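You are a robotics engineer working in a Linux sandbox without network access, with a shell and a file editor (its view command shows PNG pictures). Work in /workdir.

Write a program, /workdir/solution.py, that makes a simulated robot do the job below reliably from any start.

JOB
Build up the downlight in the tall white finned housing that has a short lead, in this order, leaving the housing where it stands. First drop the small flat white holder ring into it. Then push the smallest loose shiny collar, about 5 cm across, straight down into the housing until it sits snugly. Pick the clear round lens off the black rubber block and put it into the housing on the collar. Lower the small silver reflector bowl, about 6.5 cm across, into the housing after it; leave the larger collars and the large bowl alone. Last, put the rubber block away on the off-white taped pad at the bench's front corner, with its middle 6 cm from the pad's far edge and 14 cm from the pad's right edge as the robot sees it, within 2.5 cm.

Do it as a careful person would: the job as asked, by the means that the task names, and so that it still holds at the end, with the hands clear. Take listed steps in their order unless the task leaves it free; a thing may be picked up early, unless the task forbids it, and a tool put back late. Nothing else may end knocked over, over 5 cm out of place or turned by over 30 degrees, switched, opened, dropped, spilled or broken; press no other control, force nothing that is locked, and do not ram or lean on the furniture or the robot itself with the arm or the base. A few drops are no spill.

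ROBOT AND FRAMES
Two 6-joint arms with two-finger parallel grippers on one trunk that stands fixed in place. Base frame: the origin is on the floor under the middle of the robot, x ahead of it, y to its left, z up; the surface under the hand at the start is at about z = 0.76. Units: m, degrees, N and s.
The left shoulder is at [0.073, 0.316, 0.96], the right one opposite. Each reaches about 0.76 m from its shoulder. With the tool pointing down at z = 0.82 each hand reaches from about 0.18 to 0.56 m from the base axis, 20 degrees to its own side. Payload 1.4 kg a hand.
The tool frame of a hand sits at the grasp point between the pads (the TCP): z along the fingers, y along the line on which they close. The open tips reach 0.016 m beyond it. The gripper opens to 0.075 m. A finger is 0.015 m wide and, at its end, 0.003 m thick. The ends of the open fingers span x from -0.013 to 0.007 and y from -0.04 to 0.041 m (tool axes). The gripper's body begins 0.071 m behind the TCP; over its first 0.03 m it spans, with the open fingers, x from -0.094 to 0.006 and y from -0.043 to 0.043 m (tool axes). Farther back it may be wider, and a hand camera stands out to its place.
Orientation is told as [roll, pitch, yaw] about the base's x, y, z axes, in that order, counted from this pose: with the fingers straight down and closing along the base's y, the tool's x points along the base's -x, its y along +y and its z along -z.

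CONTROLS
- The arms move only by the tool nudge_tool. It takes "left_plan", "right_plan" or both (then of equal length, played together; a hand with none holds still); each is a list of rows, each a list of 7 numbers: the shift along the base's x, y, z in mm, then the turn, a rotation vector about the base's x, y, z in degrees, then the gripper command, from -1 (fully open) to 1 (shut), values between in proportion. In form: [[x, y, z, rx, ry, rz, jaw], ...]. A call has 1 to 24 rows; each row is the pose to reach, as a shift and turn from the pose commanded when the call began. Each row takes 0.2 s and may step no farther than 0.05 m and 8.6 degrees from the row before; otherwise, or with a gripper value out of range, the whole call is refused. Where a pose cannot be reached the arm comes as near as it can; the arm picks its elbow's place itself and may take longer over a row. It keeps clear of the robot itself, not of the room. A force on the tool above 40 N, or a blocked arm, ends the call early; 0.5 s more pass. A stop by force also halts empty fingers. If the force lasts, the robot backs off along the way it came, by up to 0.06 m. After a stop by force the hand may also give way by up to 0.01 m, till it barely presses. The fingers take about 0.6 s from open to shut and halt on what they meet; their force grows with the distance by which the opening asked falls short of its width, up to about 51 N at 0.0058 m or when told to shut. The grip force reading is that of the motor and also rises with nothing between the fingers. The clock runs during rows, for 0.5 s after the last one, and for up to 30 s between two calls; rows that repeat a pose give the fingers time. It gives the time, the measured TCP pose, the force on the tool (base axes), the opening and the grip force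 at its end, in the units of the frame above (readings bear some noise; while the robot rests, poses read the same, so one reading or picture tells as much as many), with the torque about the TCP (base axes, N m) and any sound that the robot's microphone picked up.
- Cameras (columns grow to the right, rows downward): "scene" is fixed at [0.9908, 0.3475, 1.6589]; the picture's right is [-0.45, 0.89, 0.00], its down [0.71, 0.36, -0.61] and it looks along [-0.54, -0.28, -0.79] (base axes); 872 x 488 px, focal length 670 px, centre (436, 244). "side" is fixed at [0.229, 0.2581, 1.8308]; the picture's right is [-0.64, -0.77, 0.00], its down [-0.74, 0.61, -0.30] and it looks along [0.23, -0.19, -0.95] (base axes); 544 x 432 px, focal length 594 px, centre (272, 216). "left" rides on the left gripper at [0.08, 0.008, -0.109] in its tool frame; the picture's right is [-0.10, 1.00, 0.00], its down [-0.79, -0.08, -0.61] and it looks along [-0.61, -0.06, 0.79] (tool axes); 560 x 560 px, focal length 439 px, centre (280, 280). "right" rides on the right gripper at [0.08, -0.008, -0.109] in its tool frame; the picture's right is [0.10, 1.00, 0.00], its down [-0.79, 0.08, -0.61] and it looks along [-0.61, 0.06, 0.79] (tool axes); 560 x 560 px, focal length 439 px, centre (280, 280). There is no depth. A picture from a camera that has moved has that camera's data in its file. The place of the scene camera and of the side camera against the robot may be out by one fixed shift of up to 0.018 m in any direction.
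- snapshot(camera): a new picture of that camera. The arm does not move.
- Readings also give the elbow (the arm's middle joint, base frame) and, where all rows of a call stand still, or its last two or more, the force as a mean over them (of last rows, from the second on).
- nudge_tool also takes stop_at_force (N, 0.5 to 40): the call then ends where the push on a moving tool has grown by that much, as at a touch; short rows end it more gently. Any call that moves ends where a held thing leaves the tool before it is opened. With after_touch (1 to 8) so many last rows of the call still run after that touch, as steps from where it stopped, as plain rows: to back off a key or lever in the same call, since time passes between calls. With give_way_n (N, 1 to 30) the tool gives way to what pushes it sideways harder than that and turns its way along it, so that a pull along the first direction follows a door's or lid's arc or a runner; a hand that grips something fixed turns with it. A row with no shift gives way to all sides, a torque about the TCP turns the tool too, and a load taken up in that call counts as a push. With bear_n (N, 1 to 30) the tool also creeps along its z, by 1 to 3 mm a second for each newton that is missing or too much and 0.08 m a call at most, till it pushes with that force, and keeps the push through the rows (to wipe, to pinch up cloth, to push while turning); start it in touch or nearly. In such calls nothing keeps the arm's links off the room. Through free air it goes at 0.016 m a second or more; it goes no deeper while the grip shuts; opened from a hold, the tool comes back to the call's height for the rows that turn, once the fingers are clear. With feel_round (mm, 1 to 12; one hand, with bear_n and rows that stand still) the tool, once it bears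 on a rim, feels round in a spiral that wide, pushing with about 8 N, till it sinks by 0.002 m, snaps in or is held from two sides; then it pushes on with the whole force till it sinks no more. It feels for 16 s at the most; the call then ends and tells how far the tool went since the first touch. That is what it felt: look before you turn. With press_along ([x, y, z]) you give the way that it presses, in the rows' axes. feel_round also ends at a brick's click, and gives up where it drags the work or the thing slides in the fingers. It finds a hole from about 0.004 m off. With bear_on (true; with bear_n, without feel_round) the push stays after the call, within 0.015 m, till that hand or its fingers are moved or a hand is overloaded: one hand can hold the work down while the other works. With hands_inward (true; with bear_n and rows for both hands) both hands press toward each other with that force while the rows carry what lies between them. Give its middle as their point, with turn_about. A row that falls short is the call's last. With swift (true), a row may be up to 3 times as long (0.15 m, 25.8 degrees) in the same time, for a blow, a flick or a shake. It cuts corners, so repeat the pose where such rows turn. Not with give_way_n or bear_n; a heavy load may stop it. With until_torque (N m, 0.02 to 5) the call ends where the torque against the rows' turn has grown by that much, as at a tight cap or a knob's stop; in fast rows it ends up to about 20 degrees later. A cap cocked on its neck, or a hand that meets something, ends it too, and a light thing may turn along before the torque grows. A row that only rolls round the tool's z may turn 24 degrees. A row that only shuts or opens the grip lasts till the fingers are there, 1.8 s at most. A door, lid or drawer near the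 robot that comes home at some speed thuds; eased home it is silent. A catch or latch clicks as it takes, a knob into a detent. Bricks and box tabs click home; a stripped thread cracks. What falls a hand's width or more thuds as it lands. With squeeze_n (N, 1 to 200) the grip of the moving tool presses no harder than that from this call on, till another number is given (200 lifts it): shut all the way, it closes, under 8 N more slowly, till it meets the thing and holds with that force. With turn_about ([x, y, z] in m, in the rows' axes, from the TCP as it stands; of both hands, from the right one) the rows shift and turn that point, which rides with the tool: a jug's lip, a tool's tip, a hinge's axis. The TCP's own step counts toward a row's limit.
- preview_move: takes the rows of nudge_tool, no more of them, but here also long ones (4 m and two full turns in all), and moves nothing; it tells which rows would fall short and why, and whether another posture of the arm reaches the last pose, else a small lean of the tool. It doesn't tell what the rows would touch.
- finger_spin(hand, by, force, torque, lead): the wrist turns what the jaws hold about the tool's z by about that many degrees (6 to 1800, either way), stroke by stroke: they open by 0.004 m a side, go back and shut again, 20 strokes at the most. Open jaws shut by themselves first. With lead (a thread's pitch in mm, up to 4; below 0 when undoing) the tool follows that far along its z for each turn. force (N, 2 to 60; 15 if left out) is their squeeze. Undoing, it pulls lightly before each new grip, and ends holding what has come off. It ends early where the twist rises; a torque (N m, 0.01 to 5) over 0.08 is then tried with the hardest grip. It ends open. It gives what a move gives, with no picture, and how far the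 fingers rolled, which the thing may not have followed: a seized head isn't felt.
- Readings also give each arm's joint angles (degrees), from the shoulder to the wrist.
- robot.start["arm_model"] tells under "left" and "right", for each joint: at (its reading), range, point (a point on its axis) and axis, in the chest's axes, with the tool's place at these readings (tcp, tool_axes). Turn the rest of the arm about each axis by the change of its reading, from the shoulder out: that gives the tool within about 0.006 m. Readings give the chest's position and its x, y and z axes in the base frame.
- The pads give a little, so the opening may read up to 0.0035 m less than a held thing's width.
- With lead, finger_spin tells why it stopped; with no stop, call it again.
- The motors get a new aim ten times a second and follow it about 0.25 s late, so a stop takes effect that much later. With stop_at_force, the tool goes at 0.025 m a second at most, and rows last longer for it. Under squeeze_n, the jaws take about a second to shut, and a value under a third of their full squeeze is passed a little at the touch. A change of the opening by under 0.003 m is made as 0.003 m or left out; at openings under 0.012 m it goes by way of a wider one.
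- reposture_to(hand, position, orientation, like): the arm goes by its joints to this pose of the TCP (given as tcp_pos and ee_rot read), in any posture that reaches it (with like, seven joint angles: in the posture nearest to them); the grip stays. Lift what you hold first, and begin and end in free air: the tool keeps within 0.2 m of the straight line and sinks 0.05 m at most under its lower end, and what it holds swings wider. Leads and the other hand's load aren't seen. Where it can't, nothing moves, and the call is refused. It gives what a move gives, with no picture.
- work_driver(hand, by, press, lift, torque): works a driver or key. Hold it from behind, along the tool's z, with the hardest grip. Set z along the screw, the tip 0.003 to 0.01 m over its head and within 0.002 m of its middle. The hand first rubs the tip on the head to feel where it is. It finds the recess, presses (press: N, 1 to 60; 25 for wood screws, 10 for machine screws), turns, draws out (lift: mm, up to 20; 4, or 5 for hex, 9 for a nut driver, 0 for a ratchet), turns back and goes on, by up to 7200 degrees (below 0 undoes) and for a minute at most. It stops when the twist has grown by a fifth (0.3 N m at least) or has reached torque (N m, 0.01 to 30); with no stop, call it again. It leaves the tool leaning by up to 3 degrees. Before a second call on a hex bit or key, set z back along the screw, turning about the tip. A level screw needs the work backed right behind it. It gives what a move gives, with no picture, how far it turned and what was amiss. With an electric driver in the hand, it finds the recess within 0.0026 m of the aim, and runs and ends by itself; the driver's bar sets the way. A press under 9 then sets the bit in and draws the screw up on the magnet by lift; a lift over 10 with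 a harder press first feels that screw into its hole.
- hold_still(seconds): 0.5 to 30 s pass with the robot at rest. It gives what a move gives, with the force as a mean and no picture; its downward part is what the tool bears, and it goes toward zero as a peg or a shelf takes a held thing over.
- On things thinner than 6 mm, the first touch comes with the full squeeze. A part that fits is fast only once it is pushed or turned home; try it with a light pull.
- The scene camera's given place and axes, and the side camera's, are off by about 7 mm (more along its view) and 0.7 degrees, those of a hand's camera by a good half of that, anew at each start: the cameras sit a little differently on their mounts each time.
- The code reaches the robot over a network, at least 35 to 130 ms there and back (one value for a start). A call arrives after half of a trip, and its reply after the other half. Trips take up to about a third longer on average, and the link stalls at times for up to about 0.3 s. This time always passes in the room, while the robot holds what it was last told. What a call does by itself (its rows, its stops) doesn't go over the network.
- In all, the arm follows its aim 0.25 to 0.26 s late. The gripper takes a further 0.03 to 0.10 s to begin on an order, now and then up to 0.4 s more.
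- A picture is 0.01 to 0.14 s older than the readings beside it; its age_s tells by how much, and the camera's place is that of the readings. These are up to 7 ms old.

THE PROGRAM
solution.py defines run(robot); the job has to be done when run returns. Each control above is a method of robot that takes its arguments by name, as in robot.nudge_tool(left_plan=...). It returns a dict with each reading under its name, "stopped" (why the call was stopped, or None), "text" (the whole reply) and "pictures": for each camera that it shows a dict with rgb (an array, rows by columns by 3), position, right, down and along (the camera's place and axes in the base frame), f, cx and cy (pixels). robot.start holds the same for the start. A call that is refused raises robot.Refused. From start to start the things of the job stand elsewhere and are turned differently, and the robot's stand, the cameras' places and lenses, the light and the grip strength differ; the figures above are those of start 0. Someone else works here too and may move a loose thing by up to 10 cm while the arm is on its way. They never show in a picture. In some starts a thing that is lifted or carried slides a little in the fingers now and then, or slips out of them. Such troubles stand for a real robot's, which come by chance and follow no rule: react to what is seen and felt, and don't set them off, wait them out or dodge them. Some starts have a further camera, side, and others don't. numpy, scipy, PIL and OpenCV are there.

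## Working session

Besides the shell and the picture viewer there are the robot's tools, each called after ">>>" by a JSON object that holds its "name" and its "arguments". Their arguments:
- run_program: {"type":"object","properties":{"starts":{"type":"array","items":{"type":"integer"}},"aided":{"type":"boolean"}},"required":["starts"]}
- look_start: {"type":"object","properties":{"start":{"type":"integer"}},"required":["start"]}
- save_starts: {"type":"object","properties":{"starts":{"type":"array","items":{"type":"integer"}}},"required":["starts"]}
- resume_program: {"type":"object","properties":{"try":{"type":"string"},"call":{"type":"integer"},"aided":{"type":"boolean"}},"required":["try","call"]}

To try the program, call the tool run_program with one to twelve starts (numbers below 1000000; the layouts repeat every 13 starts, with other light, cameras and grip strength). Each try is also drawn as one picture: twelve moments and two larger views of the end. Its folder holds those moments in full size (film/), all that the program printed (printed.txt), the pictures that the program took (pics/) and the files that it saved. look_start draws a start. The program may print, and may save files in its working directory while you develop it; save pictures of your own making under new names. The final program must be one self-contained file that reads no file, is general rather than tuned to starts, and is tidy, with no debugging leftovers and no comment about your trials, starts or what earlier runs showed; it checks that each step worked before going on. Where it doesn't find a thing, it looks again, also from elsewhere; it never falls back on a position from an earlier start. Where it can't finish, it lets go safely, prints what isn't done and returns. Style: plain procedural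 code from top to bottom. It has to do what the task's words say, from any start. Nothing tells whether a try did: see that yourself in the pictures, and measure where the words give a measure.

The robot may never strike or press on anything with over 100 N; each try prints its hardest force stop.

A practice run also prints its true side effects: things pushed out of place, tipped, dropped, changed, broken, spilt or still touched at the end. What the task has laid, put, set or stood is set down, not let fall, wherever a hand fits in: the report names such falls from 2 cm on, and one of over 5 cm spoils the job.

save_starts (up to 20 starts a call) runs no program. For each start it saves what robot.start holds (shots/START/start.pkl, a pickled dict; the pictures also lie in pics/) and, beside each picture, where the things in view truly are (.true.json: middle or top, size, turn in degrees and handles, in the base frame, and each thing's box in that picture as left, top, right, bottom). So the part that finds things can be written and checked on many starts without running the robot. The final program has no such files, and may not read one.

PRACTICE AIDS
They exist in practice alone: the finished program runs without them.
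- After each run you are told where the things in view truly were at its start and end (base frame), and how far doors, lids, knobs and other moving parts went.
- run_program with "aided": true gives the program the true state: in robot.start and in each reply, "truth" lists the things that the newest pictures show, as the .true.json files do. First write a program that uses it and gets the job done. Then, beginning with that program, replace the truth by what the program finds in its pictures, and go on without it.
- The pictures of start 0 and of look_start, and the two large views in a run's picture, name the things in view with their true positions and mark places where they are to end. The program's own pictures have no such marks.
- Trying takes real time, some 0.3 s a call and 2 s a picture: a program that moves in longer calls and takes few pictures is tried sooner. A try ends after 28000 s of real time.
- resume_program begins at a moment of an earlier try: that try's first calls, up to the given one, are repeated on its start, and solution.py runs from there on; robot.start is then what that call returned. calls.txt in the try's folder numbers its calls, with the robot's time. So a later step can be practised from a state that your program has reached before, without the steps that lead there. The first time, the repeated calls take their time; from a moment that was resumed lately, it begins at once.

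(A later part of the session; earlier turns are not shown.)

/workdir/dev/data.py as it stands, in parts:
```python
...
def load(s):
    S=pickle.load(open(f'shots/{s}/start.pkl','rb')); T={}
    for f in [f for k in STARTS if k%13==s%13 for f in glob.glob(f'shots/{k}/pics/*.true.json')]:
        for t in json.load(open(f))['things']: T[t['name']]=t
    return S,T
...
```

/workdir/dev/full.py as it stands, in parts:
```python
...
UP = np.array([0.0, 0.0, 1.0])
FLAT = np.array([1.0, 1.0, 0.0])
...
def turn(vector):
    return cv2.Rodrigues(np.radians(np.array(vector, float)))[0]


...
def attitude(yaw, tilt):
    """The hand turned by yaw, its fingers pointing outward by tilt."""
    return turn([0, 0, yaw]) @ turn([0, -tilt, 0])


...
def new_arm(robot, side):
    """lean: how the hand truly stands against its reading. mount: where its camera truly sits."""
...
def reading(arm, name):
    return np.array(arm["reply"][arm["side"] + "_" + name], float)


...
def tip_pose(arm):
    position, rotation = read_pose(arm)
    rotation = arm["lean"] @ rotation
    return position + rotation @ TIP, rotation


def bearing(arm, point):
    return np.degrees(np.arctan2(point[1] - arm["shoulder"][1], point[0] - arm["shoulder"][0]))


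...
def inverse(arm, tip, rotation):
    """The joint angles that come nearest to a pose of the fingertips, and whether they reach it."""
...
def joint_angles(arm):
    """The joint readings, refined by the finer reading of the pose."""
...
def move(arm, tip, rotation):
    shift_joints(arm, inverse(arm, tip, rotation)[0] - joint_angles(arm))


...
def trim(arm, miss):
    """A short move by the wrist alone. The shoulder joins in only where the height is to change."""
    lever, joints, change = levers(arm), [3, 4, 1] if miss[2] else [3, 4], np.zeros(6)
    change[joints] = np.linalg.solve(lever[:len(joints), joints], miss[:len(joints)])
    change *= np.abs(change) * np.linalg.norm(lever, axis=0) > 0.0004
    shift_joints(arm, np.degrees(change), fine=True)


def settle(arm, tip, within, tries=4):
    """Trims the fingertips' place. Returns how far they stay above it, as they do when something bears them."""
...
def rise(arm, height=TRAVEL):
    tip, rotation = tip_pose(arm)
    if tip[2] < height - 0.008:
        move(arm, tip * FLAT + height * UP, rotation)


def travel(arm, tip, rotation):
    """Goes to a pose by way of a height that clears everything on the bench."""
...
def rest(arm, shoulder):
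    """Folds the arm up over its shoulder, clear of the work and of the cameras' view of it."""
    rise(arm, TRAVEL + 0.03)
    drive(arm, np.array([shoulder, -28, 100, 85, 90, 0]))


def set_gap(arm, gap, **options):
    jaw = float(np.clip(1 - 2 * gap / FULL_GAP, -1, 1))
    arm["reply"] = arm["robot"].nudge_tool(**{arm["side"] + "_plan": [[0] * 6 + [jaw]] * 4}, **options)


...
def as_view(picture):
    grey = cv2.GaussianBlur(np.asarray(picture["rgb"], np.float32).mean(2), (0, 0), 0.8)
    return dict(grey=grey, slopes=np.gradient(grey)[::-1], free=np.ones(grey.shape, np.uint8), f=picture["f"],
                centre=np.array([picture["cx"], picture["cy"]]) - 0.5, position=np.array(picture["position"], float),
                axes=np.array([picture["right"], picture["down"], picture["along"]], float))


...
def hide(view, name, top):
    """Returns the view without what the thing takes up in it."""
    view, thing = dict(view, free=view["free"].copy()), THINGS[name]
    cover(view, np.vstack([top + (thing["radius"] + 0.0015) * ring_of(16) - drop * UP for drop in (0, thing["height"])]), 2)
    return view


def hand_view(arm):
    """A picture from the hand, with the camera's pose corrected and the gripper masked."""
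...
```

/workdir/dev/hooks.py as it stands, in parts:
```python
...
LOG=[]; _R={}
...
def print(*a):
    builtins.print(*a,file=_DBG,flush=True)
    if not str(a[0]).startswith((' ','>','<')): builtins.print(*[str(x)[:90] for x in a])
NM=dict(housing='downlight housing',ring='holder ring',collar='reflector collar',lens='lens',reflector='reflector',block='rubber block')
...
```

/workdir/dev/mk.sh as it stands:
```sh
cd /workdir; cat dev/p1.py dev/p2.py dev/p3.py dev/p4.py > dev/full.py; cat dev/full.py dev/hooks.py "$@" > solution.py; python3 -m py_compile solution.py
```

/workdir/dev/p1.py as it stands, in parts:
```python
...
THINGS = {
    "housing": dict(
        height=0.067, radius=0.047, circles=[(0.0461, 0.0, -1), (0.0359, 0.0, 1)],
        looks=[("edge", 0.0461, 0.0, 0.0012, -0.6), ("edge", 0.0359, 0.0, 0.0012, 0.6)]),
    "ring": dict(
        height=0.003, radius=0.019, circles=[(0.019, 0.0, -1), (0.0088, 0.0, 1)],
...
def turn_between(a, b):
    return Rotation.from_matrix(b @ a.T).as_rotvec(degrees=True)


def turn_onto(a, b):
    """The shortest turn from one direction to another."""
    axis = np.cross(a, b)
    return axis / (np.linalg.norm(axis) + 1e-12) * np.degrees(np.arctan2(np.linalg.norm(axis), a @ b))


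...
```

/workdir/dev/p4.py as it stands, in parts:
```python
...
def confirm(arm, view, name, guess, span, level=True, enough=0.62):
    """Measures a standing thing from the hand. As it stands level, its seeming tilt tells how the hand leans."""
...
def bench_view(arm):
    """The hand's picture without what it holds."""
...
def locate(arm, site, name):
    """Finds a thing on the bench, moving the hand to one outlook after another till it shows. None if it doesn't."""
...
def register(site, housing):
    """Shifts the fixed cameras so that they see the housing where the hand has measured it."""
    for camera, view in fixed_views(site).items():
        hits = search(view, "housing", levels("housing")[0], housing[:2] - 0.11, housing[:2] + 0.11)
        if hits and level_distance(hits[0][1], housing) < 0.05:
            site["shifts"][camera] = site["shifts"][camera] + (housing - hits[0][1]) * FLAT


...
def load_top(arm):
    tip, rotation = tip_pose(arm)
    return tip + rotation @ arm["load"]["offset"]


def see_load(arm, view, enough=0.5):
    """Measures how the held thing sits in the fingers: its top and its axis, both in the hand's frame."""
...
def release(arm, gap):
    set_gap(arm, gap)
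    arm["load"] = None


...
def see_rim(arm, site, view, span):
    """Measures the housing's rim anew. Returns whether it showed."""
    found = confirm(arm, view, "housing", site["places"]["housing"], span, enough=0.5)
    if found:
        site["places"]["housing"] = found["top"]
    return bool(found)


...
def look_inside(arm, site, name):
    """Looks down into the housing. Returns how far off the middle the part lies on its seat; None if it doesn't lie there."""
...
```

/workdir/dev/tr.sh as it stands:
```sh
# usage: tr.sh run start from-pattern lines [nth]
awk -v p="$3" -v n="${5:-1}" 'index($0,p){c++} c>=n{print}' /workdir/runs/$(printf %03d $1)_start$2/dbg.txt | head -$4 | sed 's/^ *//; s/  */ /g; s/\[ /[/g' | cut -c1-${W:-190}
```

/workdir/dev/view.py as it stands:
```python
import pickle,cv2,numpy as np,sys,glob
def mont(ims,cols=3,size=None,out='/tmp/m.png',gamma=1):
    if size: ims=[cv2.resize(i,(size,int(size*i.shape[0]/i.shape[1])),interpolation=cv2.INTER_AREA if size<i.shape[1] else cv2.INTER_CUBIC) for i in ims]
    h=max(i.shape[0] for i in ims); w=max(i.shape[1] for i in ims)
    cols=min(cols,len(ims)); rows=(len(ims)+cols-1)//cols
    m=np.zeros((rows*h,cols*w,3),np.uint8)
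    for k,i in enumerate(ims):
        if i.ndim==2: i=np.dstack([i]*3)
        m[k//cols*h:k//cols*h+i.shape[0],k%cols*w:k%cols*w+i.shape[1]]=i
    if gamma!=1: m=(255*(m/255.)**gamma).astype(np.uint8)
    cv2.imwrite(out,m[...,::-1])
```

```bash
cd /workdir; for s in 3 10; do echo "== $s"; W=140 sh dev/tr.sh 28 $s "put_in ['reflector']" 60 | grep -v "see_load\|confirm" | awk '/look_inside/{exit} {print}' | tail -24; done; for s in 6 8 9; do echo "== $s"; W=140 sh dev/tr.sh 28 $s "sink_close" 12 | grep -v "TRUE"; done
```

```text
== 3
> put_in ['reflector'] t=158.8 call=210
> line_up [0.001] t=158.8 call=210
. 211 move<rise tip [383.2 236.8 876.1] F [0. -1.2 -3.2] gap 33.6/0 H [467 103 794] t0 ref-H [-80 136] bot 849 t0
. 212 move<travel tip [411.1 190.9 875.5] F [-7.9 2.9 -1.7] gap 33.6/0 H [467 103 794] t0 ref-H [-51 93] bot 849 t1
. 213 move<travel tip [437.6 146.1 875.1] F [-7.3 3. -1.2] gap 33.6/0 H [467 103 794] t0 ref-H [-24 49] bot 848 t1
. 214 move<travel tip [465.4 99.1 874.2] F [-6. 2.8 -0.8] gap 33.6/0 H [467 103 794] t0 ref-H [4 3] bot 847 t1
. 215 move<travel tip [465.3 100.5 860.4] F [-0.5 0.2 2.6] gap 33.6/0 H [467 103 794] t0 ref-H [4 3] bot 833 t1
est-true [-0.5 -0.1 1.5]
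. 218 trim<line_up tip [461.3 98.1 856.4] F [-2.8 1.8 1. ] gap 33.6/0 H [467 103 794] t0 ref-H [0 0] bot 830 t0
est-true [0.4 -0.5 -0. ]
> sink_close [] t=164.3 call=220
. 221 trim<sink_close tip [459.8 98.7 846.7] F [-3.2 1. 0.9] gap 34.2/0 H [467 103 794] t0 ref-H [-4 -2] bot 771 t22
. 222 trim<sink_close tip [459.4 98.7 834.8] F [-6.3 2.6 0.3] gap 34.2/0 H [467 103 794] t0 ref-H [-4 -2] bot 771 t22
. 223 trim<sink_close tip [461.7 97.9 822.2] F [-2.7 0.8 1.1] gap 34.2/0 H [467 103 794] t0 ref-H [-4 -2] bot 772 t20
release reflector top [464. 97.2 828.4] off [2.3 -0.7 6.2]
TRUE [('reflector', [0.463, 0.101, 0.803], 20, [0.772, 0.834]), ('housing', [0.467, 0.103, 0.794], 0, [0.76, 0.828])]
. 224 gap>20.0 tip [463.8 100.2 822.2] F [-4.4 1.7 0.8] gap 19.5/0 H [466 101 794] t0 ref-H [-4 -3] bot 772 t19
TRUE [('reflector', [0.462, 0.098, 0.803], 19, [0.772, 0.834]), ('housing', [0.466, 0.101, 0.794], 0, [0.76, 0.828])]
. 225 move<rise tip [462.6 98.5 847.5] F [0.5 0.5 -3.5] gap 19.5/0 H [466 101 794] t0 ref-H [-4 -3] bot 772 t19
== 10
. 175 trim<sink_close tip [514.6 48.3 848.1] F [2.1 0. 1.9] gap 36.1/0 H [517 50 794] t1 ref-H [1 0] bot 821 t6
. 176 trim<sink_close tip [514.7 49. 847.6] F [1.8 -0.5 4.5] gap 36.1/0 H [517 50 794] t1 ref-H [1 0] bot 821 t6
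. 177 trim<sink_close tip [514.6 49. 847.5] F [1.5 -1.1 4.3] gap 36.1/0 H [517 50 794] t1 ref-H [1 0] bot 821 t6
> line_up [0.001] t=138.7 call=177
. 178 move<rise tip [513.3 49.8 872.8] F [-4.2 2.4 -3. ] gap 36.1/0 H [517 50 794] t0 ref-H [-1 1] bot 846 t5
. 179 move<travel tip [513.9 47.5 874.4] F [-3.1 0.2 -1.5] gap 36.1/0 H [517 50 794] t0 ref-H [-1 -4] bot 850 t2
. 180 move<travel tip [516.3 48.5 865.7] F [-1.2 -0.4 2.2] gap 36.1/0 H [517 50 794] t0 ref-H [2 -2] bot 842 t2
. 182 move<line_up tip [514.4 49.6 851.1] F [4. -3.1 1.1] gap 36.1/0 H [517 50 794] t0 ref-H [-1 -1] bot 827 t2
. 184 trim<line_up tip [513.6 52.4 852.2] F [-5.4 2.7 -3.1] gap 36.1/0 H [517 50 794] t0 ref-H [-1 1] bot 827 t2
. 186 trim<line_up tip [516. 49.7 853.7] F [4.1 -2.6 -0.9] gap 36.1/0 H [517 50 794] t0 ref-H [1 -1] bot 829 t1
> sink_close [] t=144.0 call=187
. 188 trim<sink_close tip [515.9 49.8 848.6] F [-9.5 4.3 2.2] gap 36.4/0 H [517 50 794] t0 ref-H [1 -1] bot 825 t2
. 189 trim<sink_close tip [515.8 49.6 848.7] F [-7.3 2.2 2.1] gap 36.5/0 H [517 49 794] t0 ref-H [1 0] bot 825 t2
. 190 trim<sink_close tip [515.8 49.5 848.8] F [-6. 1.4 2.7] gap 36.5/0 H [517 49 794] t0 ref-H [1 0] bot 825 t2
> line_up [0.001] t=146.4 call=190
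. 191 move<rise tip [515.2 50.7 875.2] F [3. -2.1 -2.2] gap 40.0/0 H [517 49 794] t0 ref-H [7 8] bot 817 t13
. 192 move<travel tip [514.5 49.2 876.9] F [7.3 -4.2 1.8] gap 40.0/0 H [517 49 794] t0 ref-H [-2 -1] bot 780 t10
. 193 move<travel tip [516.3 50.4 865. ] F [1.4 -1.6 2.2] gap 40.0/0 H [517 49 794] t0 ref-H [-2 -1] bot 780 t10
< raised line_up RuntimeError('the reflector is no longer in the fingers')
< raised put_in RuntimeError('the reflector is no longer in the fingers')
reflector: the reflector is no longer in the fingers
> let_go [] t=148.9 call=194
. 196 move<rise tip [514.3 52.5 874.4] F [-6.1 3. -2.8] gap 40.0/0 H [517 49 794] t0 ref-H [-2 -1] bot 780 t10
. 197 gap>75.0 tip [515.3 52. 877. ] F [-1.1 0.5 -2.6] gap 75.0/0 H [517 49 794] t0 ref-H [-2 -1] bot 780 t10
== 6
> sink_close [] t=157.1 call=181
. 182 trim<sink_close tip [594.2 3.6 853.1] F [-9.8 5.5 -0.3] gap 32.9/0 H [595 11 796] t4 ref-H [2 0] bot 825 t2
. 183 trim<sink_close tip [589.7 4.4 852.9] F [-8.2 4.4 0.3] gap 32.9/0 H [593 11 794] t0 ref-H [0 0] bot 826 t2
. 184 trim<sink_close tip [590.1 4.9 845.9] F [-13.7 6.3 -1. ] gap 32.9/0 H [593 11 794] t0 ref-H [-1 1] bot 819 t2
. 185 trim<sink_close tip [589.9 3.7 836.2] F [7. -2.5 1.1] gap 32.9/0 H [593 11 794] t0 ref-H [-1 0] bot 808 t2
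. 186 trim<sink_close tip [590.2 4.4 823.3] F [-10.9 6.4 -0.3] gap 32.9/0 H [592 11 794] t0 ref-H [1 1] bot 796 t2
release reflector top [588.5 5.5 831.2] off [-1.7 1. 7.9]
. 187 gap>20.0 tip [589.3 5. 823.1] F [-8.1 4. -0.9] gap 21.0/0 H [592 11 794] t0 ref-H [1 1] bot 794 t1
. 188 move<rise tip [592.9 3. 857.8] F [-1.2 0.8 0.7] gap 21.0/0 H [592 11 794] t0 ref-H [1 1] bot 794 t1
> look_inside ['reflector'] t=164.4 call=188
== 8
> sink_close [] t=164.9 call=204
. 205 trim<sink_close tip [569.5 56.2 844.5] F [-15.4 5.8 -2.1] gap 34.3/0 H [572 58 794] t0 ref-H [0 1] bot 820 t1
. 206 trim<sink_close tip [569.7 54.3 834.5] F [-9.7 4.4 0. ] gap 34.3/0 H [572 58 794] t0 ref-H [0 0] bot 809 t2
. 207 trim<sink_close tip [569.8 55.2 819. ] F [-3.2 1. 1.4] gap 34.3/0 H [572 58 794] t0 ref-H [0 0] bot 794 t2
release reflector top [569. 54.7 826.4] off [-0.8 -0.5 7.4]
. 208 gap>20.0 tip [568. 55.5 815.8] F [-6.2 3.7 -0.7] gap 19.2/0 H [572 58 794] t0 ref-H [0 0] bot 794 t3
. 209 move<rise tip [569.1 55.1 848.9] F [-2.2 0.6 0.3] gap 19.2/0 H [572 58 794] t0 ref-H [0 0] bot 794 t3
> look_inside ['reflector'] t=170.6 call=209
. 210 move<rise tip [567.9 55.6 873. ] F [4.2 -1.6 -1.8] gap 19.2/0 H [572 58 794] t0 ref-H [0 0] bot 794 t3
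. 211 move<travel tip [591. 56.6 913.4] F [-6.6 1.9 0.4] gap 19.2/0 H [572 58 794] t0 ref-H [0 0] bot 794 t3
== 9
> sink_close [] t=173.9 call=200
. 201 trim<sink_close tip [617.5 198.3 850.5] F [-1. -0.7 0.7] gap 32.2/0 H [620 203 794] t0 ref-H [-1 -2] bot 827 t1
. 202 trim<sink_close tip [617.5 198.1 850.3] F [-5.7 1.4 1.6] gap 32.2/0 H [620 203 794] t0 ref-H [-1 -2] bot 827 t1
. 203 trim<sink_close tip [618.6 199.6 847.3] F [-8.5 0.9 0.2] gap 32.2/0 H [620 203 794] t0 ref-H [0 -1] bot 823 t1
. 204 trim<sink_close tip [618.3 198.7 835.3] F [-12. 2.7 -0.7] gap 32.2/0 H [620 203 794] t0 ref-H [0 -1] bot 811 t2
. 205 trim<sink_close tip [618.7 198.7 820. ] F [6.1 -1.3 0.8] gap 32.5/0 H [620 203 794] t0 ref-H [0 0] bot 795 t2
release reflector top [619.1 198.2 827.6] off [0.3 -0.6 7.7]
. 206 gap>20.0 tip [615.5 198. 817.1] F [-7.1 1.1 -0.4] gap 20.5/0 H [620 203 794] t0 ref-H [0 0] bot 794 t2
. 207 move<rise tip [616.9 198.3 850.2] F [-10. 2.5 -1.6] gap 20.5/0 H [620 203 794] t0 ref-H [0 0] bot 794 t2
> look_inside ['reflector'] t=181.2 call=207
```

```bash
cd /workdir; for r in 026_start2 026_start3 026_start4 026_start5 026_start7 028_start3 028_start6 028_start8 028_start9 028_start10; do echo $r $(awk '/take \[.reflector/{f=1} /look_inside/{f=0} f' runs/$r/dbg.txt | grep -o "gap [0-9.]*/[0-9-]*" | cut -c5- | uniq | tr '\n' ' ' | cut -c1-170); done; W=150 sh dev/tr.sh 28 10 "take ['reflector'" 30; python3 - <<'E'
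import sys,pickle; sys.path.insert(0,'dev')
from full import *
class R: start=pickle.load(open('shots/0/start.pkl','rb'))
arm=new_arm(R,'left')
for reach in (.45,.5,.55,.58,.6,.62,.64,.66):
    p=arm['shoulder']*FLAT+turn([0,0,-25])@[reach,0,0]
    print(reach,[next((t for t in range(0,60) if inverse(arm,p+z*UP,attitude(-25,t)@turn([0,0,roll]))[1]),None) for roll in (0,90,-90) for z in (.78,.82,.86,.88)])
print(np.array(arm['model']['range']))
E
```

```text
026_start2 51.5/0 21.5/0 33.3/0 21.5/0
026_start3 51.6/0 21.6/0 33.9/0 40.5/0 40.5/1 40.8/1 40.5/0 75.0/0
026_start4 51.5/0 21.6/0 31.5/0 31.7/0 32.0/0 32.2/0 32.4/0 20.7/0 74.5/0 53.6/0 20.7/0 32.0/0 32.2/0 32.4/0 20.5/0
026_start5 51.5/0 21.8/0 31.7/0 32.0/0 19.8/0 74.9/0 52.5/0 19.8/0 32.6/0 20.8/0
026_start7 51.6/0 21.6/0 33.6/0 21.6/0
028_start3 51.6/0 21.6/0 34.2/0 33.6/0 34.2/0 19.5/0
028_start6 52.5/0 19.6/0 32.5/0 32.9/0 21.0/0
028_start8 51.4/0 19.2/0 34.3/0 19.2/0
028_start9 51.5/0 21.7/0 39.4/0 19.2/0 75.0/0 51.2/0 21.7/0 31.9/0 32.2/0 32.5/0 20.5/0
028_start10 51.5/0 20.0/0 34.1/0 34.5/0 36.1/0 36.4/0 36.5/0 40.0/0 75.0/0
> take ['reflector', 23] t=112.4 call=148
. 149 gap>52.0 tip [400.7 198. 933.8] F [4.4 -1.3 1.5] gap 51.5/0 H [516 50 794] t0 len-H [-1 1] bot 804 t0
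. 150 move<travel tip [423.8 189.1 876. ] F [4.6 -0.6 0.9] gap 51.5/0 H [516 50 794] t0 len-H [-1 1] bot 804 t0
. 151 move<travel tip [421.4 188.1 823.6] F [0.1 0.9 3.2] gap 51.5/0 H [516 50 794] t0 len-H [-1 1] bot 804 t0
[57] confirm reflector [427.3 189.7 785.7] d [4.6 0.7 -2.8] tilt [0.7 1.9] q 0.71 err [-2.7 -0.3 0.7]
. 153 gap>20.0 tip [421.6 188.1 822.2] F [-2.2 0.7 0.8] gap 20.0/0 H [516 50 794] t0 len-H [-1 1] bot 804 t0
. 154 move<take tip [428.6 189.2 797.2] F [-5.1 1.1 0.6] gap 20.0/0 H [516 50 794] t0 len-H [-1 1] bot 804 t0
[58] confirm reflector [429.3 191.1 785.9] d [0.1 2. -0. ] tilt [0.4 0.2] q 0.72 err [-0.7 1.1 0.9]
. 156 move<take tip [428.2 191.8 777.7] F [-0.9 0.3 2.2] gap 20.0/0 H [516 50 794] t0 len-H [-1 1] bot 804 t0
. 157 gap>40.0 tip [429.2 191.2 777.7] F [0. -0.3 2.8] gap 34.1/0 H [516 50 794] t0 len-H [-1 1] bot 804 t0
. 158 move<take tip [429.1 190.2 797.7] F [-0.3 -0.1 -2.6] gap 34.1/0 H [516 50 794] t0 ref-H [-85 139] bot 779 t1
[59] see_load reflector [429.1 190. 806.8] d [-0.2 0.1 0.8] tilt [-1.2 -1.1] q 0.74 err [-1.9 1. 2.8]
> put_in ['reflector'] t=128.3 call=159
> line_up [0.001] t=128.3 call=159
. 160 move<rise tip [431.2 189.7 878.8] F [-1.6 1. -2.3] gap 34.1/0 H [516 50 794] t0 ref-H [-84 139] bot 860 t1
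. 161 move<travel tip [458.8 144.2 877.6] F [-5.8 4.1 -1.2] gap 34.1/0 H [516 50 794] t0 ref-H [-56 95] bot 859 t1
. 162 move<travel tip [486.2 97.2 875.8] F [-9.4 5.6 -1.5] gap 34.1/0 H [516 50 794] t0 ref-H [-28 48] bot 857 t1
. 163 move<travel tip [513.9 51.3 874.9] F [-8.8 5.5 -2.5] gap 34.1/0 H [516 50 794] t0 ref-H [0 3] bot 855 t1
. 164 move<travel tip [513.4 51.1 857. ] F [0.9 -0.5 2. ] gap 34.5/0 H [516 50 794] t0 ref-H [-1 2] bot 834 t4
[60] see_load reflector [512.9 50.7 865.3] d [-0.4 -0.1 -0.7] tilt [-3.5 1.2] q 0.72 err [-2.1 -1.3 6.3]
[61] confirm housing [514.3 47.5 829.3] d [0.1 -2.5 0.5] tilt [-1. -1.7] q 0.64 err [-1.7 -2.5 2.3]
est-true [0.6 0.6 1.3]
. 167 trim<line_up tip [513.3 50.9 850.6] F [-3.2 2.9 -0.4] gap 34.5/0 H [516 50 794] t0 ref-H [0 2] bot 827 t4
[63] see_load reflector [513.5 50.3 858.7] d [1.1 0.6 1.1] tilt [-2.5 3.2] q 0.75 err [-2.5 -1.7 6.7]
[64] confirm housing [513.1 48.2 829. ] d [0.1 -0.1 -0.1] tilt [0.1 -0.1] q 0.67 err [-2.9 -1.8 2. ]
est-true [0.5 0.2 0.8]
. 170 move<line_up tip [512.5 49.7 852.9] F [10.9 -6. 0. ] gap 34.5/0 H [516 50 794] t0 ref-H [-2 0] bot 831 t1
[66] see_load reflector [512.1 48.7 860.6] d [0. 0. 0.] tilt [-0. 0.5] q 0.69 err [-1.9 -1.3 4.6]
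[67] confirm housing [513.7 48.8 830.6] d [0.6 0.6 1.6] tilt [0.1 -0.4] q 0.65 err [-2.3 -1.2 3.6]
est-true [0.7 0. 0.1]
0.45 [0, 0, 0, 1, 0, 0, 0, 0, 0, 0, 0, 0]
0.5 [5, 7, 9, 11, 0, 0, 0, 1, 0, 0, 0, 1]
0.55 [16, 18, 20, 22, 6, 7, 10, 11, 6, 7, 10, 11]
0.58 [23, 24, 27, 28, 12, 14, 16, 18, 12, 14, 16, 18]
0.6 [27, 29, 31, 32, 17, 18, 20, 22, 17, 18, 20, 22]
0.62 [31, 33, 35, 36, 21, 23, 25, 26, 21, 23, 25, 26]
0.64 [36, 37, 39, 41, 26, 27, 29, 30, 26, 27, 29, 30]
0.66 [41, 42, 44, 45, 31, 32, 34, 35, 31, 32, 34, 35]
[[-148.  173.]
 [ -88.  118.]
 [   0.    0.]
 [   2.  175.]
 [ -88.   88.]
 [   2.  178.]
 [-118.  118.]]
```

```bash
cd /workdir; cat > dev/x6.py <<'E'

def _run(robot):
    left,right=new_arm(robot,'left'),new_arm(robot,'right'); left['inward']=-1
    site = dict(robot=robot, left=left, right=right, places={}, loose=["housing", "ring", "reflector", "lens", "collar"],
                hands={name: ["left"] for name in THINGS}, shifts={c: np.zeros(3) for c in ("scene",)})
    if tip_pose(right)[0][1] > -0.25: rest(right, joint_angles(right)[0])
    arm=left; register(site,locate(left,site,'housing')['top']); _R['part']='reflector'
    P=builtins.print
    def rel():
        T=_R['T']; return np.array(T['reflector']['centre'])-T[NM['housing']]['centre']-[0,0,.033+.0162]
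    def st(): return '%.1f/t%s'%(reading(arm,'finger_gap')*1e3,_R['T']['reflector']['tilt'])
    def shot(tag):
        v=hand_view(arm); pk=lambda v:{k:(np.packbits(x) if k=='free' else x) for k,x in v.items() if k not in('grey','slopes')}
        try: see_load(arm,v,1.)
        except RuntimeError as e: print('  X',e)
        if tag:
            see_rim(arm,site,hide(v,'reflector',load_top(arm)),.02)
            s=as_view(robot.snapshot(camera='scene')['pictures']['scene']); s['position']+=site['shifts']['scene']
            LOG.append(dict(tag='scene pinch',name='reflector',truth=_R['T'],call=_R['calls'],view=pk(s),own=pk(v),rim=site['places']['housing'],true=site['places']['housing']+rel()+.025*UP,
                found=dict(top=load_top(arm),tilt=turn_onto(UP,tip_pose(arm)[1]@arm['load']['axis']),yaw=0,quality=0),first=True,tip=tip_pose(arm)[0]))
    globals()['holds']=lambda a,n: True
    top=locate(arm,site,'reflector')['top']; b=bearing(arm,top); B=turn([0,0,b])
    rot=attitude(b,23)@turn([0,0,90]); g=B@[.0262,-.002,-.010]
    set_gap(arm,.052); travel(arm,top+g+.045*UP,rot)
    for h in (.018,0):
        f=confirm(arm,bench_view(arm),'reflector',top,.02,enough=.4); top=f['top'] if f else top
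        if h: set_gap(arm,.022)
        move(arm,top+g+h*UP,rot); settle(arm,top+g+h*UP,.002,3)
    set_gap(arm,0,squeeze_n=25); s='pinch '+st()
    tip,F=tip_pose(arm); arm['load']=dict(name='reflector',offset=F.T@(top-tip),axis=F.T@UP,origin=top,rotation=F,tilt=23)
    move(arm,tip+.02*UP,rot); shot(0); s+=' lifted '+st(); P(s)
    rim=site['places']['housing']; b=bearing(arm,rim); B=turn([0,0,b]); rot=attitude(b,23)@turn([0,0,90])
    travel(arm,rim+.04*UP-rot@arm['load']['offset'],rot); shot(1)
    rot=turn(turn_onto(tip_pose(arm)[1]@arm['load']['axis'],UP))@tip_pose(arm)[1]
    move(arm,rim+.034*UP-rot@arm['load']['offset'],rot); shot(1); P('levelled',st(),turn_between(attitude(b,23)@turn([0,0,90]),rot)@B)
    def goto(p):
        for _ in range(5):
            m=p-rel(); m[2]*=abs(m[2])>.0021
            if np.linalg.norm(m)<.0011: break
            trim(arm,m)
    for d in ([1,0,0],[0,1,0],[-1,0,0],[0,-1,0]):
        goto(.0035*B@d+.004*UP); s=f'poke {d} {rel()*1e3} '+st()
        trim(arm,-.011*UP); s+=f' -> {rel()*1e3} '+st()+' H%s'%_R['T'][NM['housing']]['tilt']
        trim(arm,(.006-rel()[2])*UP); P(s,'up',st())
    shot(1)
    rot=turn(turn_onto(tip_pose(arm)[1]@arm['load']['axis'],UP))@tip_pose(arm)[1]
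    move(arm,site['places']['housing']+.034*UP-rot@arm['load']['offset'],rot); shot(1)
    for k in range(6):
        goto(.003*UP); s=f'try {rel()*1e3} '+st(); trim(arm,-.009*UP); P(s,'->',rel()*1e3,st())
        if rel()[2]<-.0035: break
    for z in (-.018,-.030,-.031): trim(arm,[0,0,z]-rel()); P('down',rel()*1e3,st())
    shot(1)
    release(arm,.010); P('released',rel()*1e3,st())
    tip,F=tip_pose(arm); move(arm,tip+F@[0,0,.03],F); P('out',rel()*1e3,st(),_R['T'][NM['housing']]['centre'])
    rise(arm); P(look_inside(arm,site,'reflector'))
E
python3 - <<'E'
import sys; sys.path.insert(0,'/workdir/dev')
E
sh dev/mk.sh dev/x6.py
```

```text
(no output)
```

>>> {"name": "run_program", "arguments": {"starts": [3,7], "aided": true}}

```text
start 3: the program ran to its end; ended at 60 s after 82 calls; force stops 0; side effects: none; picture: runs/029_start3/film.png
truly, at the start (base frame, m): holder ring middle [0.587, 0.343, 0.762], turned 147.0 degrees; downlight housing middle [0.467, 0.103, 0.794], turned -89.0 degrees; reflector collar middle [0.36, 0.04, 0.774], turned -90.0 degrees; first housing mouth top [0.467, 0.103, 0.775], turned -81.0 degrees; lens middle [0.34, 0.14, 0.785], turned -90.0 degrees; reflector middle [0.38, 0.24, 0.776], turned -90.0 degrees; rubber block middle [0.34, 0.14, 0.772], turned -90.0 degrees; taped work pad top [0.334, -0.182, 0.762], turned -90.0 degrees; right driver bit middle [0.325, -0.305, 0.917], turned to -0.0 degrees (shut 0.0, open 360.0); tape roll middle [0.449, -0.368, 0.786], turned -90.0 degrees; right torque collar middle [0.325, -0.305, 0.971], turned to 60.0 degrees (shut 0.0, open 200.0); right start lever middle [0.338, -0.326, 1.057], turned to -0.0 degrees (shut 0.0, open 4.0); LED test bulb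 middle [0.367, -0.501, 0.69], turned 0.0 degrees; electric screwdriver middle [0.326, -0.305, 1.085], turned -60.0 degrees; rail light plug middle [0.504, -0.511, 0.701], turned 180.0 degrees; tissue paper middle [0.264, -0.215, 0.762], its own corners [[0.224, -0.196, 0.762], [0.245, -0.255, 0.762], [0.303, -0.233, 0.762], [0.282, -0.175, 0.762]], 100% lying open
truly, at the end (base frame, m): holder ring middle [0.587, 0.343, 0.762], turned 147.0 degrees; downlight housing middle [0.467, 0.103, 0.794], turned -88.0 degrees; reflector collar middle [0.36, 0.04, 0.774], turned -90.0 degrees; first housing mouth top [0.467, 0.103, 0.775], turned -80.0 degrees; reflector middle [0.47, 0.101, 0.799], turned -117.0 degrees; rubber block middle [0.34, 0.14, 0.772], turned -90.0 degrees; taped work pad top [0.334, -0.182, 0.762], turned -90.0 degrees; right driver bit middle [0.325, -0.305, 0.917], turned to -0.0 degrees (shut 0.0, open 360.0); tape roll middle [0.449, -0.368, 0.786], turned -90.0 degrees; right torque collar middle [0.325, -0.305, 0.971], turned to 60.0 degrees (shut 0.0, open 200.0); downlight lead middle [0.418, 0.104, 0.764]; right start lever middle [0.338, -0.326, 1.057], turned to -0.0 degrees (shut 0.0, open 4.0); lead connector middle [0.383, 0.12, 0.763], turned -121.0 degrees; LED test bulb middle [0.367, -0.501, 0.69], turned 0.0 degrees; screw bag middle [0.622, -0.061, 0.784]; electric screwdriver middle [0.326, -0.305, 1.085], turned -60.0 degrees
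truly, parts that move: right driver bit turns from 0 (shut) to 360 (open) degrees: -0 at the start, -0 to -0 on the way, -0 at the end; right torque collar turns from 0 (shut) to 200 (open) degrees: 60 at the start, 60 to 60 on the way, 60 at the end; right start lever turns from 0 (shut) to 4 (open) degrees: -0 at the start, -0 to -0 on the way, -0 at the end
pinch 3.9/t6 lifted 3.9/t7
levelled 3.9/t8 [-0.1 -0.3  0. ]
poke [1, 0, 0] [ 3.  -1.   3.8] 3.6/t9 -> [ 4.  -3.  -1.2] 3.6/t9 H6 up 3.6/t9
poke [0, 1, 0] [2.  4.  4.8] 3.6/t9 -> [3.  3.  3.8] 3.9/t10 H0 up 3.6/t9
poke [-1, 0, 0] [-4.   1.   4.8] 3.6/t9 -> [-4.   1.  -1.2] 3.6/t11 H0 up 3.6/t11
poke [0, -1, 0] [-1.  -3.   3.8] 3.6/t9 -> [-1.  -5.  -0.2] 3.6/t10 H3 up 3.6/t10
try [1.  0.  3.8] 3.6/t10 -> [ 1.   0.  -3.2] 3.6/t11
try [-1.   0.   3.8] 3.6/t10 -> [ 0.  -1.  -1.2] 3.6/t11
try [1.  0.  1.8] 3.6/t11 -> [ 1.   0.  -3.2] 3.6/t12
try [-1.  -1.   0.8] 3.6/t11 -> [ 1.  -1.  -5.2] 3.6/t12
down [  2.   -1.  -21.2] 3.6/t13
down [  2.   -1.  -27.2] 3.6/t13
down [  2.   -1.  -31.2] 3.6/t14
released [  3.   -2.  -44.2] 9.3/t14
out [  3.   -2.  -44.2] 9.3/t14 [0.467, 0.103, 0.794]
None
calls 82 pics 20 real 78 s cpu 4

start 7: the program ran to its end; ended at 79 s after 103 calls; force stops 0; side effects: none; picture: runs/029_start7/film.png
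truly, at the start (base frame, m): holder ring middle [0.6, 0.202, 0.762], turned -92.0 degrees; downlight housing middle [0.597, 0.033, 0.794], turned 115.0 degrees; reflector collar middle [0.41, -0.01, 0.774], turned -90.0 degrees; first housing mouth top [0.597, 0.033, 0.775], turned 123.0 degrees; lens middle [0.39, 0.09, 0.785], turned -90.0 degrees; reflector middle [0.43, 0.19, 0.776], turned -90.0 degrees; rubber block middle [0.39, 0.09, 0.772], turned -90.0 degrees; taped work pad top [0.384, -0.232, 0.762], turned -90.0 degrees; right torque collar middle [0.375, -0.355, 0.971], turned to 60.0 degrees (shut 0.0, open 200.0); electric screwdriver middle [0.376, -0.355, 1.085], turned -60.0 degrees; right driver bit middle [0.375, -0.355, 0.917], turned to -0.0 degrees (shut 0.0, open 360.0); tissue paper middle [0.36, 0.306, 0.762], its own corners [[0.351, 0.303, 0.764], [0.356, 0.297, 0.76], [0.369, 0.309, 0.76], [0.363, 0.315, 0.76]], 100% lying open; right start lever middle [0.388, -0.376, 1.057], turned to -0.0 degrees (shut 0.0, open 4.0); tissue paper middle [0.314, -0.265, 0.762], its own corners [[0.274, -0.246, 0.762], [0.295, -0.305, 0.762], [0.353, -0.283, 0.762], [0.332, -0.225, 0.762]], 100% lying open; small downlight housing middle [0.541, -0.219, 0.783], turned -90.0 degrees
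truly, at the end (base frame, m): holder ring middle [0.6, 0.202, 0.762], turned -92.0 degrees; downlight housing middle [0.587, 0.034, 0.794], turned 114.0 degrees; reflector collar middle [0.41, -0.01, 0.774], turned -90.0 degrees; first housing mouth top [0.587, 0.034, 0.775], turned 122.0 degrees; lens middle [0.39, 0.09, 0.785], turned -90.0 degrees; reflector middle [0.589, 0.036, 0.799], turned -102.0 degrees; rubber block middle [0.39, 0.09, 0.772], turned -90.0 degrees; taped work pad top [0.384, -0.232, 0.762], turned -90.0 degrees; downlight lead middle [0.633, 0.053, 0.764]; lead connector middle [0.672, 0.054, 0.763], turned 88.0 degrees; screw bag middle [0.673, -0.112, 0.783]; electric screwdriver middle [0.376, -0.355, 1.085], turned -60.0 degrees; right torque collar middle [0.375, -0.355, 0.971], turned to 60.0 degrees (shut 0.0, open 200.0); right start lever middle [0.388, -0.376, 1.057], turned to -0.0 degrees (shut 0.0, open 4.0); right driver bit middle [0.375, -0.355, 0.917], turned to -0.0 degrees (shut 0.0, open 360.0); small downlight housing middle [0.541, -0.219, 0.783], turned -90.0 degrees
truly, parts that move: right torque collar turns from 0 (shut) to 200 (open) degrees: 60 at the start, 60 to 60 on the way, 60 at the end; right driver bit turns from 0 (shut) to 360 (open) degrees: -0 at the start, -0 to -0 on the way, -0 at the end; right start lever turns from 0 (shut) to 4 (open) degrees: -0 at the start, -0 to -0 on the way, -0 at the end
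pinch 4.5/t7 lifted 4.5/t8
levelled 4.2/t9 [-0.3 -0.3  0.2]
poke [1, 0, 0] [ 3.  -2.   2.8] 4.2/t8 -> [ 6.  -4.  -1.2] 4.2/t7 H7 up 4.2/t8
poke [0, 1, 0] [2.  3.  3.8] 4.2/t9 -> [3.  2.  0.8] 4.5/t9 H3 up 4.5/t9
poke [-1, 0, 0] [ 1.   0.  -2.2] 4.5/t11 -> [  1.    0.  -25.2] 4.5/t11 H2 up 4.5/t9
poke [0, -1, 0] [-2.  -4.   2.8] 4.2/t14 -> [ 0.  -6.  -0.2] 4.2/t14 H4 up 4.2/t14
try [ 2.  -2.   0.8] 4.2/t15 -> [ 3.  -2.  -1.2] 4.2/t15
try [ 1.  -1.  16.8] 4.2/t15 -> [1.  0.  3.8] 4.2/t16
try [1.  0.  3.8] 4.2/t16 -> [ 3.  -1.  -3.2] 4.2/t17
try [ 0.   0.  -1.2] 4.2/t17 -> [ 2.  -1.  -0.2] 4.2/t17
try [-1.  -1.  10.8] 4.2/t20 -> [-2.  -1.  -2.2] 4.2/t21
try [ 2.   1.  -7.2] 4.5/t24 -> [  2.    2.  -17.2] 4.2/t24
down [  2.    2.  -21.2] 4.2/t24
down [  3.    2.  -21.2] 4.2/t24
down [  4.    2.  -21.2] 4.2/t24
released [  2.    2.  -44.2] 10.2/t13
out [  2.    2.  -44.2] 10.2/t13 [0.587, 0.034, 0.794]
None
calls 103 pics 20 real 103 s cpu 4
```

```bash
cd /workdir; grep -h "^ *\[\|  X" runs/029_start3/dbg.txt runs/029_start7/dbg.txt | sed 's/  */ /g' | cut -c1-130 | grep -v housing | head -30; python3 dev/lg.py "29.3:3,4,7,9 29.7:3,4,5,7" "dict(half=None,K=.66,cols=4,dots=True,mask=False,gamma=.8)"
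```

```text
 [1] confirm reflector [379.7 241.7 789.5] d [-1.3 -0.8 4.5] tilt [ 1.6 -1.1] q 0.68 err [-0.3 1.7 4.5]
 [2] confirm reflector [381.1 239.6 797.2] d [4.5 2.3 8. ] tilt [ 0.4 -0.8] q 0.50 err [ 1.1 -0.4 12.2]
 [3] confirm reflector [380.1 237.8 797.9] d [-0.4 -1.5 0.5] tilt [ 4.9 -3.5] q 0.51 err [ 0.1 -2.2 12.9]
 [4] see_load reflector [383.1 242.4 811.4] d [ 5.4 6.4 -7.8] tilt [-5.1 5.3] q 0.41 err [ 4.1 -0.6 9.4]
 X the reflector sits badly in the fingers
 [5] see_load reflector [474.7 104.6 863.3] d [ 5.3 4.3 -4. ] tilt [-0.8 5.3] q 0.39 err [ 2.7 -6.4 14.3]
 X the reflector sits badly in the fingers
 [8] see_load reflector [479.3 105.5 863.9] d [ 5.7 4.1 -3.8] tilt [0.1 2.6] q 0.36 err [ 3.3 -4.5 11.9]
 X the reflector sits badly in the fingers
 [11] see_load reflector [469.2 94. 863.8] d [ 4.3 1.8 -3.2] tilt [0.6 3.6] q 0.36 err [ 3.2 -5. 15.8]
 X the reflector sits badly in the fingers
 [14] see_load reflector [473. 100.5 870.9] d [ 4.3 3.2 -3.8] tilt [1.7 2.5] q 0.34 err [ 2. -6.5 11.9]
 X the reflector sits badly in the fingers
 [17] see_load reflector [472.3 96.3 821.6] d [ 6.1 2.6 -7.5] tilt [-6.5 9.9] q 0.20 err [ 4.3 -6.7 9.6]
 X the reflector sits badly in the fingers
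 [21] look_inside reflector [472.7 88.4 830.8] d [ 2.9 -6. 1.3] tilt [1.5 2.6] q 0.34 err [ 2.7 -12.6 30.8]
 [1] confirm reflector [426.2 188. 787.5] d [ 0.2 -0.5 2.5] tilt [ 0.5 -0.5] q 0.68 err [-3.8 -2. 2.5]
 [2] confirm reflector [426.3 186.9 789.9] d [1.7 0.2 2.6] tilt [ 6.6 -1.8] q 0.50 err [-3.7 -3.1 4.9]
 [3] confirm reflector [425.2 181.6 789.7] d [ 0.2 -0.2 -0.7] tilt [-0.1 -0.5] q 0.42 err [-4.8 -8.4 4.7]
 [4] see_load reflector [425.2 186.2 810.9] d [1.7 3.8 1.6] tilt [-3.9 5.5] q 0.35 err [-2.8 -4.8 8.9]
 X the reflector sits badly in the fingers
 [5] see_load reflector [598.7 26.6 857.1] d [ 4.9 4.3 -6.3] tilt [-19.4 11.4] q 0.30 err [ 0.7 -6.4 4.1]
 X the reflector sits badly in the fingers
 [8] see_load reflector [597.8 27.7 855.7] d [ 4. 5.3 -2.2] tilt [-4.6 4.2] q 0.32 err [ 1.8 -2.3 7.7]
 X the reflector sits badly in the fingers
 [11] see_load reflector [591.2 23.1 866.5] d [0.5 3.2 3.3] tilt [-1.8 3.2] q 0.34 err [-0.8 -4.9 20.5]
 X the reflector sits badly in the fingers
 [14] see_load reflector [599. 32.5 857.7] d [ 6.5 5.2 -6.5] tilt [-14.7 12.1] q 0.35 err [ 5. -1.5 7.7]
 X the reflector sits badly in the fingers
 [17] see_load reflector [591.5 31.1 827.2] d [ 5.9 7.3 -6.3] tilt [ 8.9 -4.8] q 0.18 err [ 2.5 -4.9 14.2]
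```

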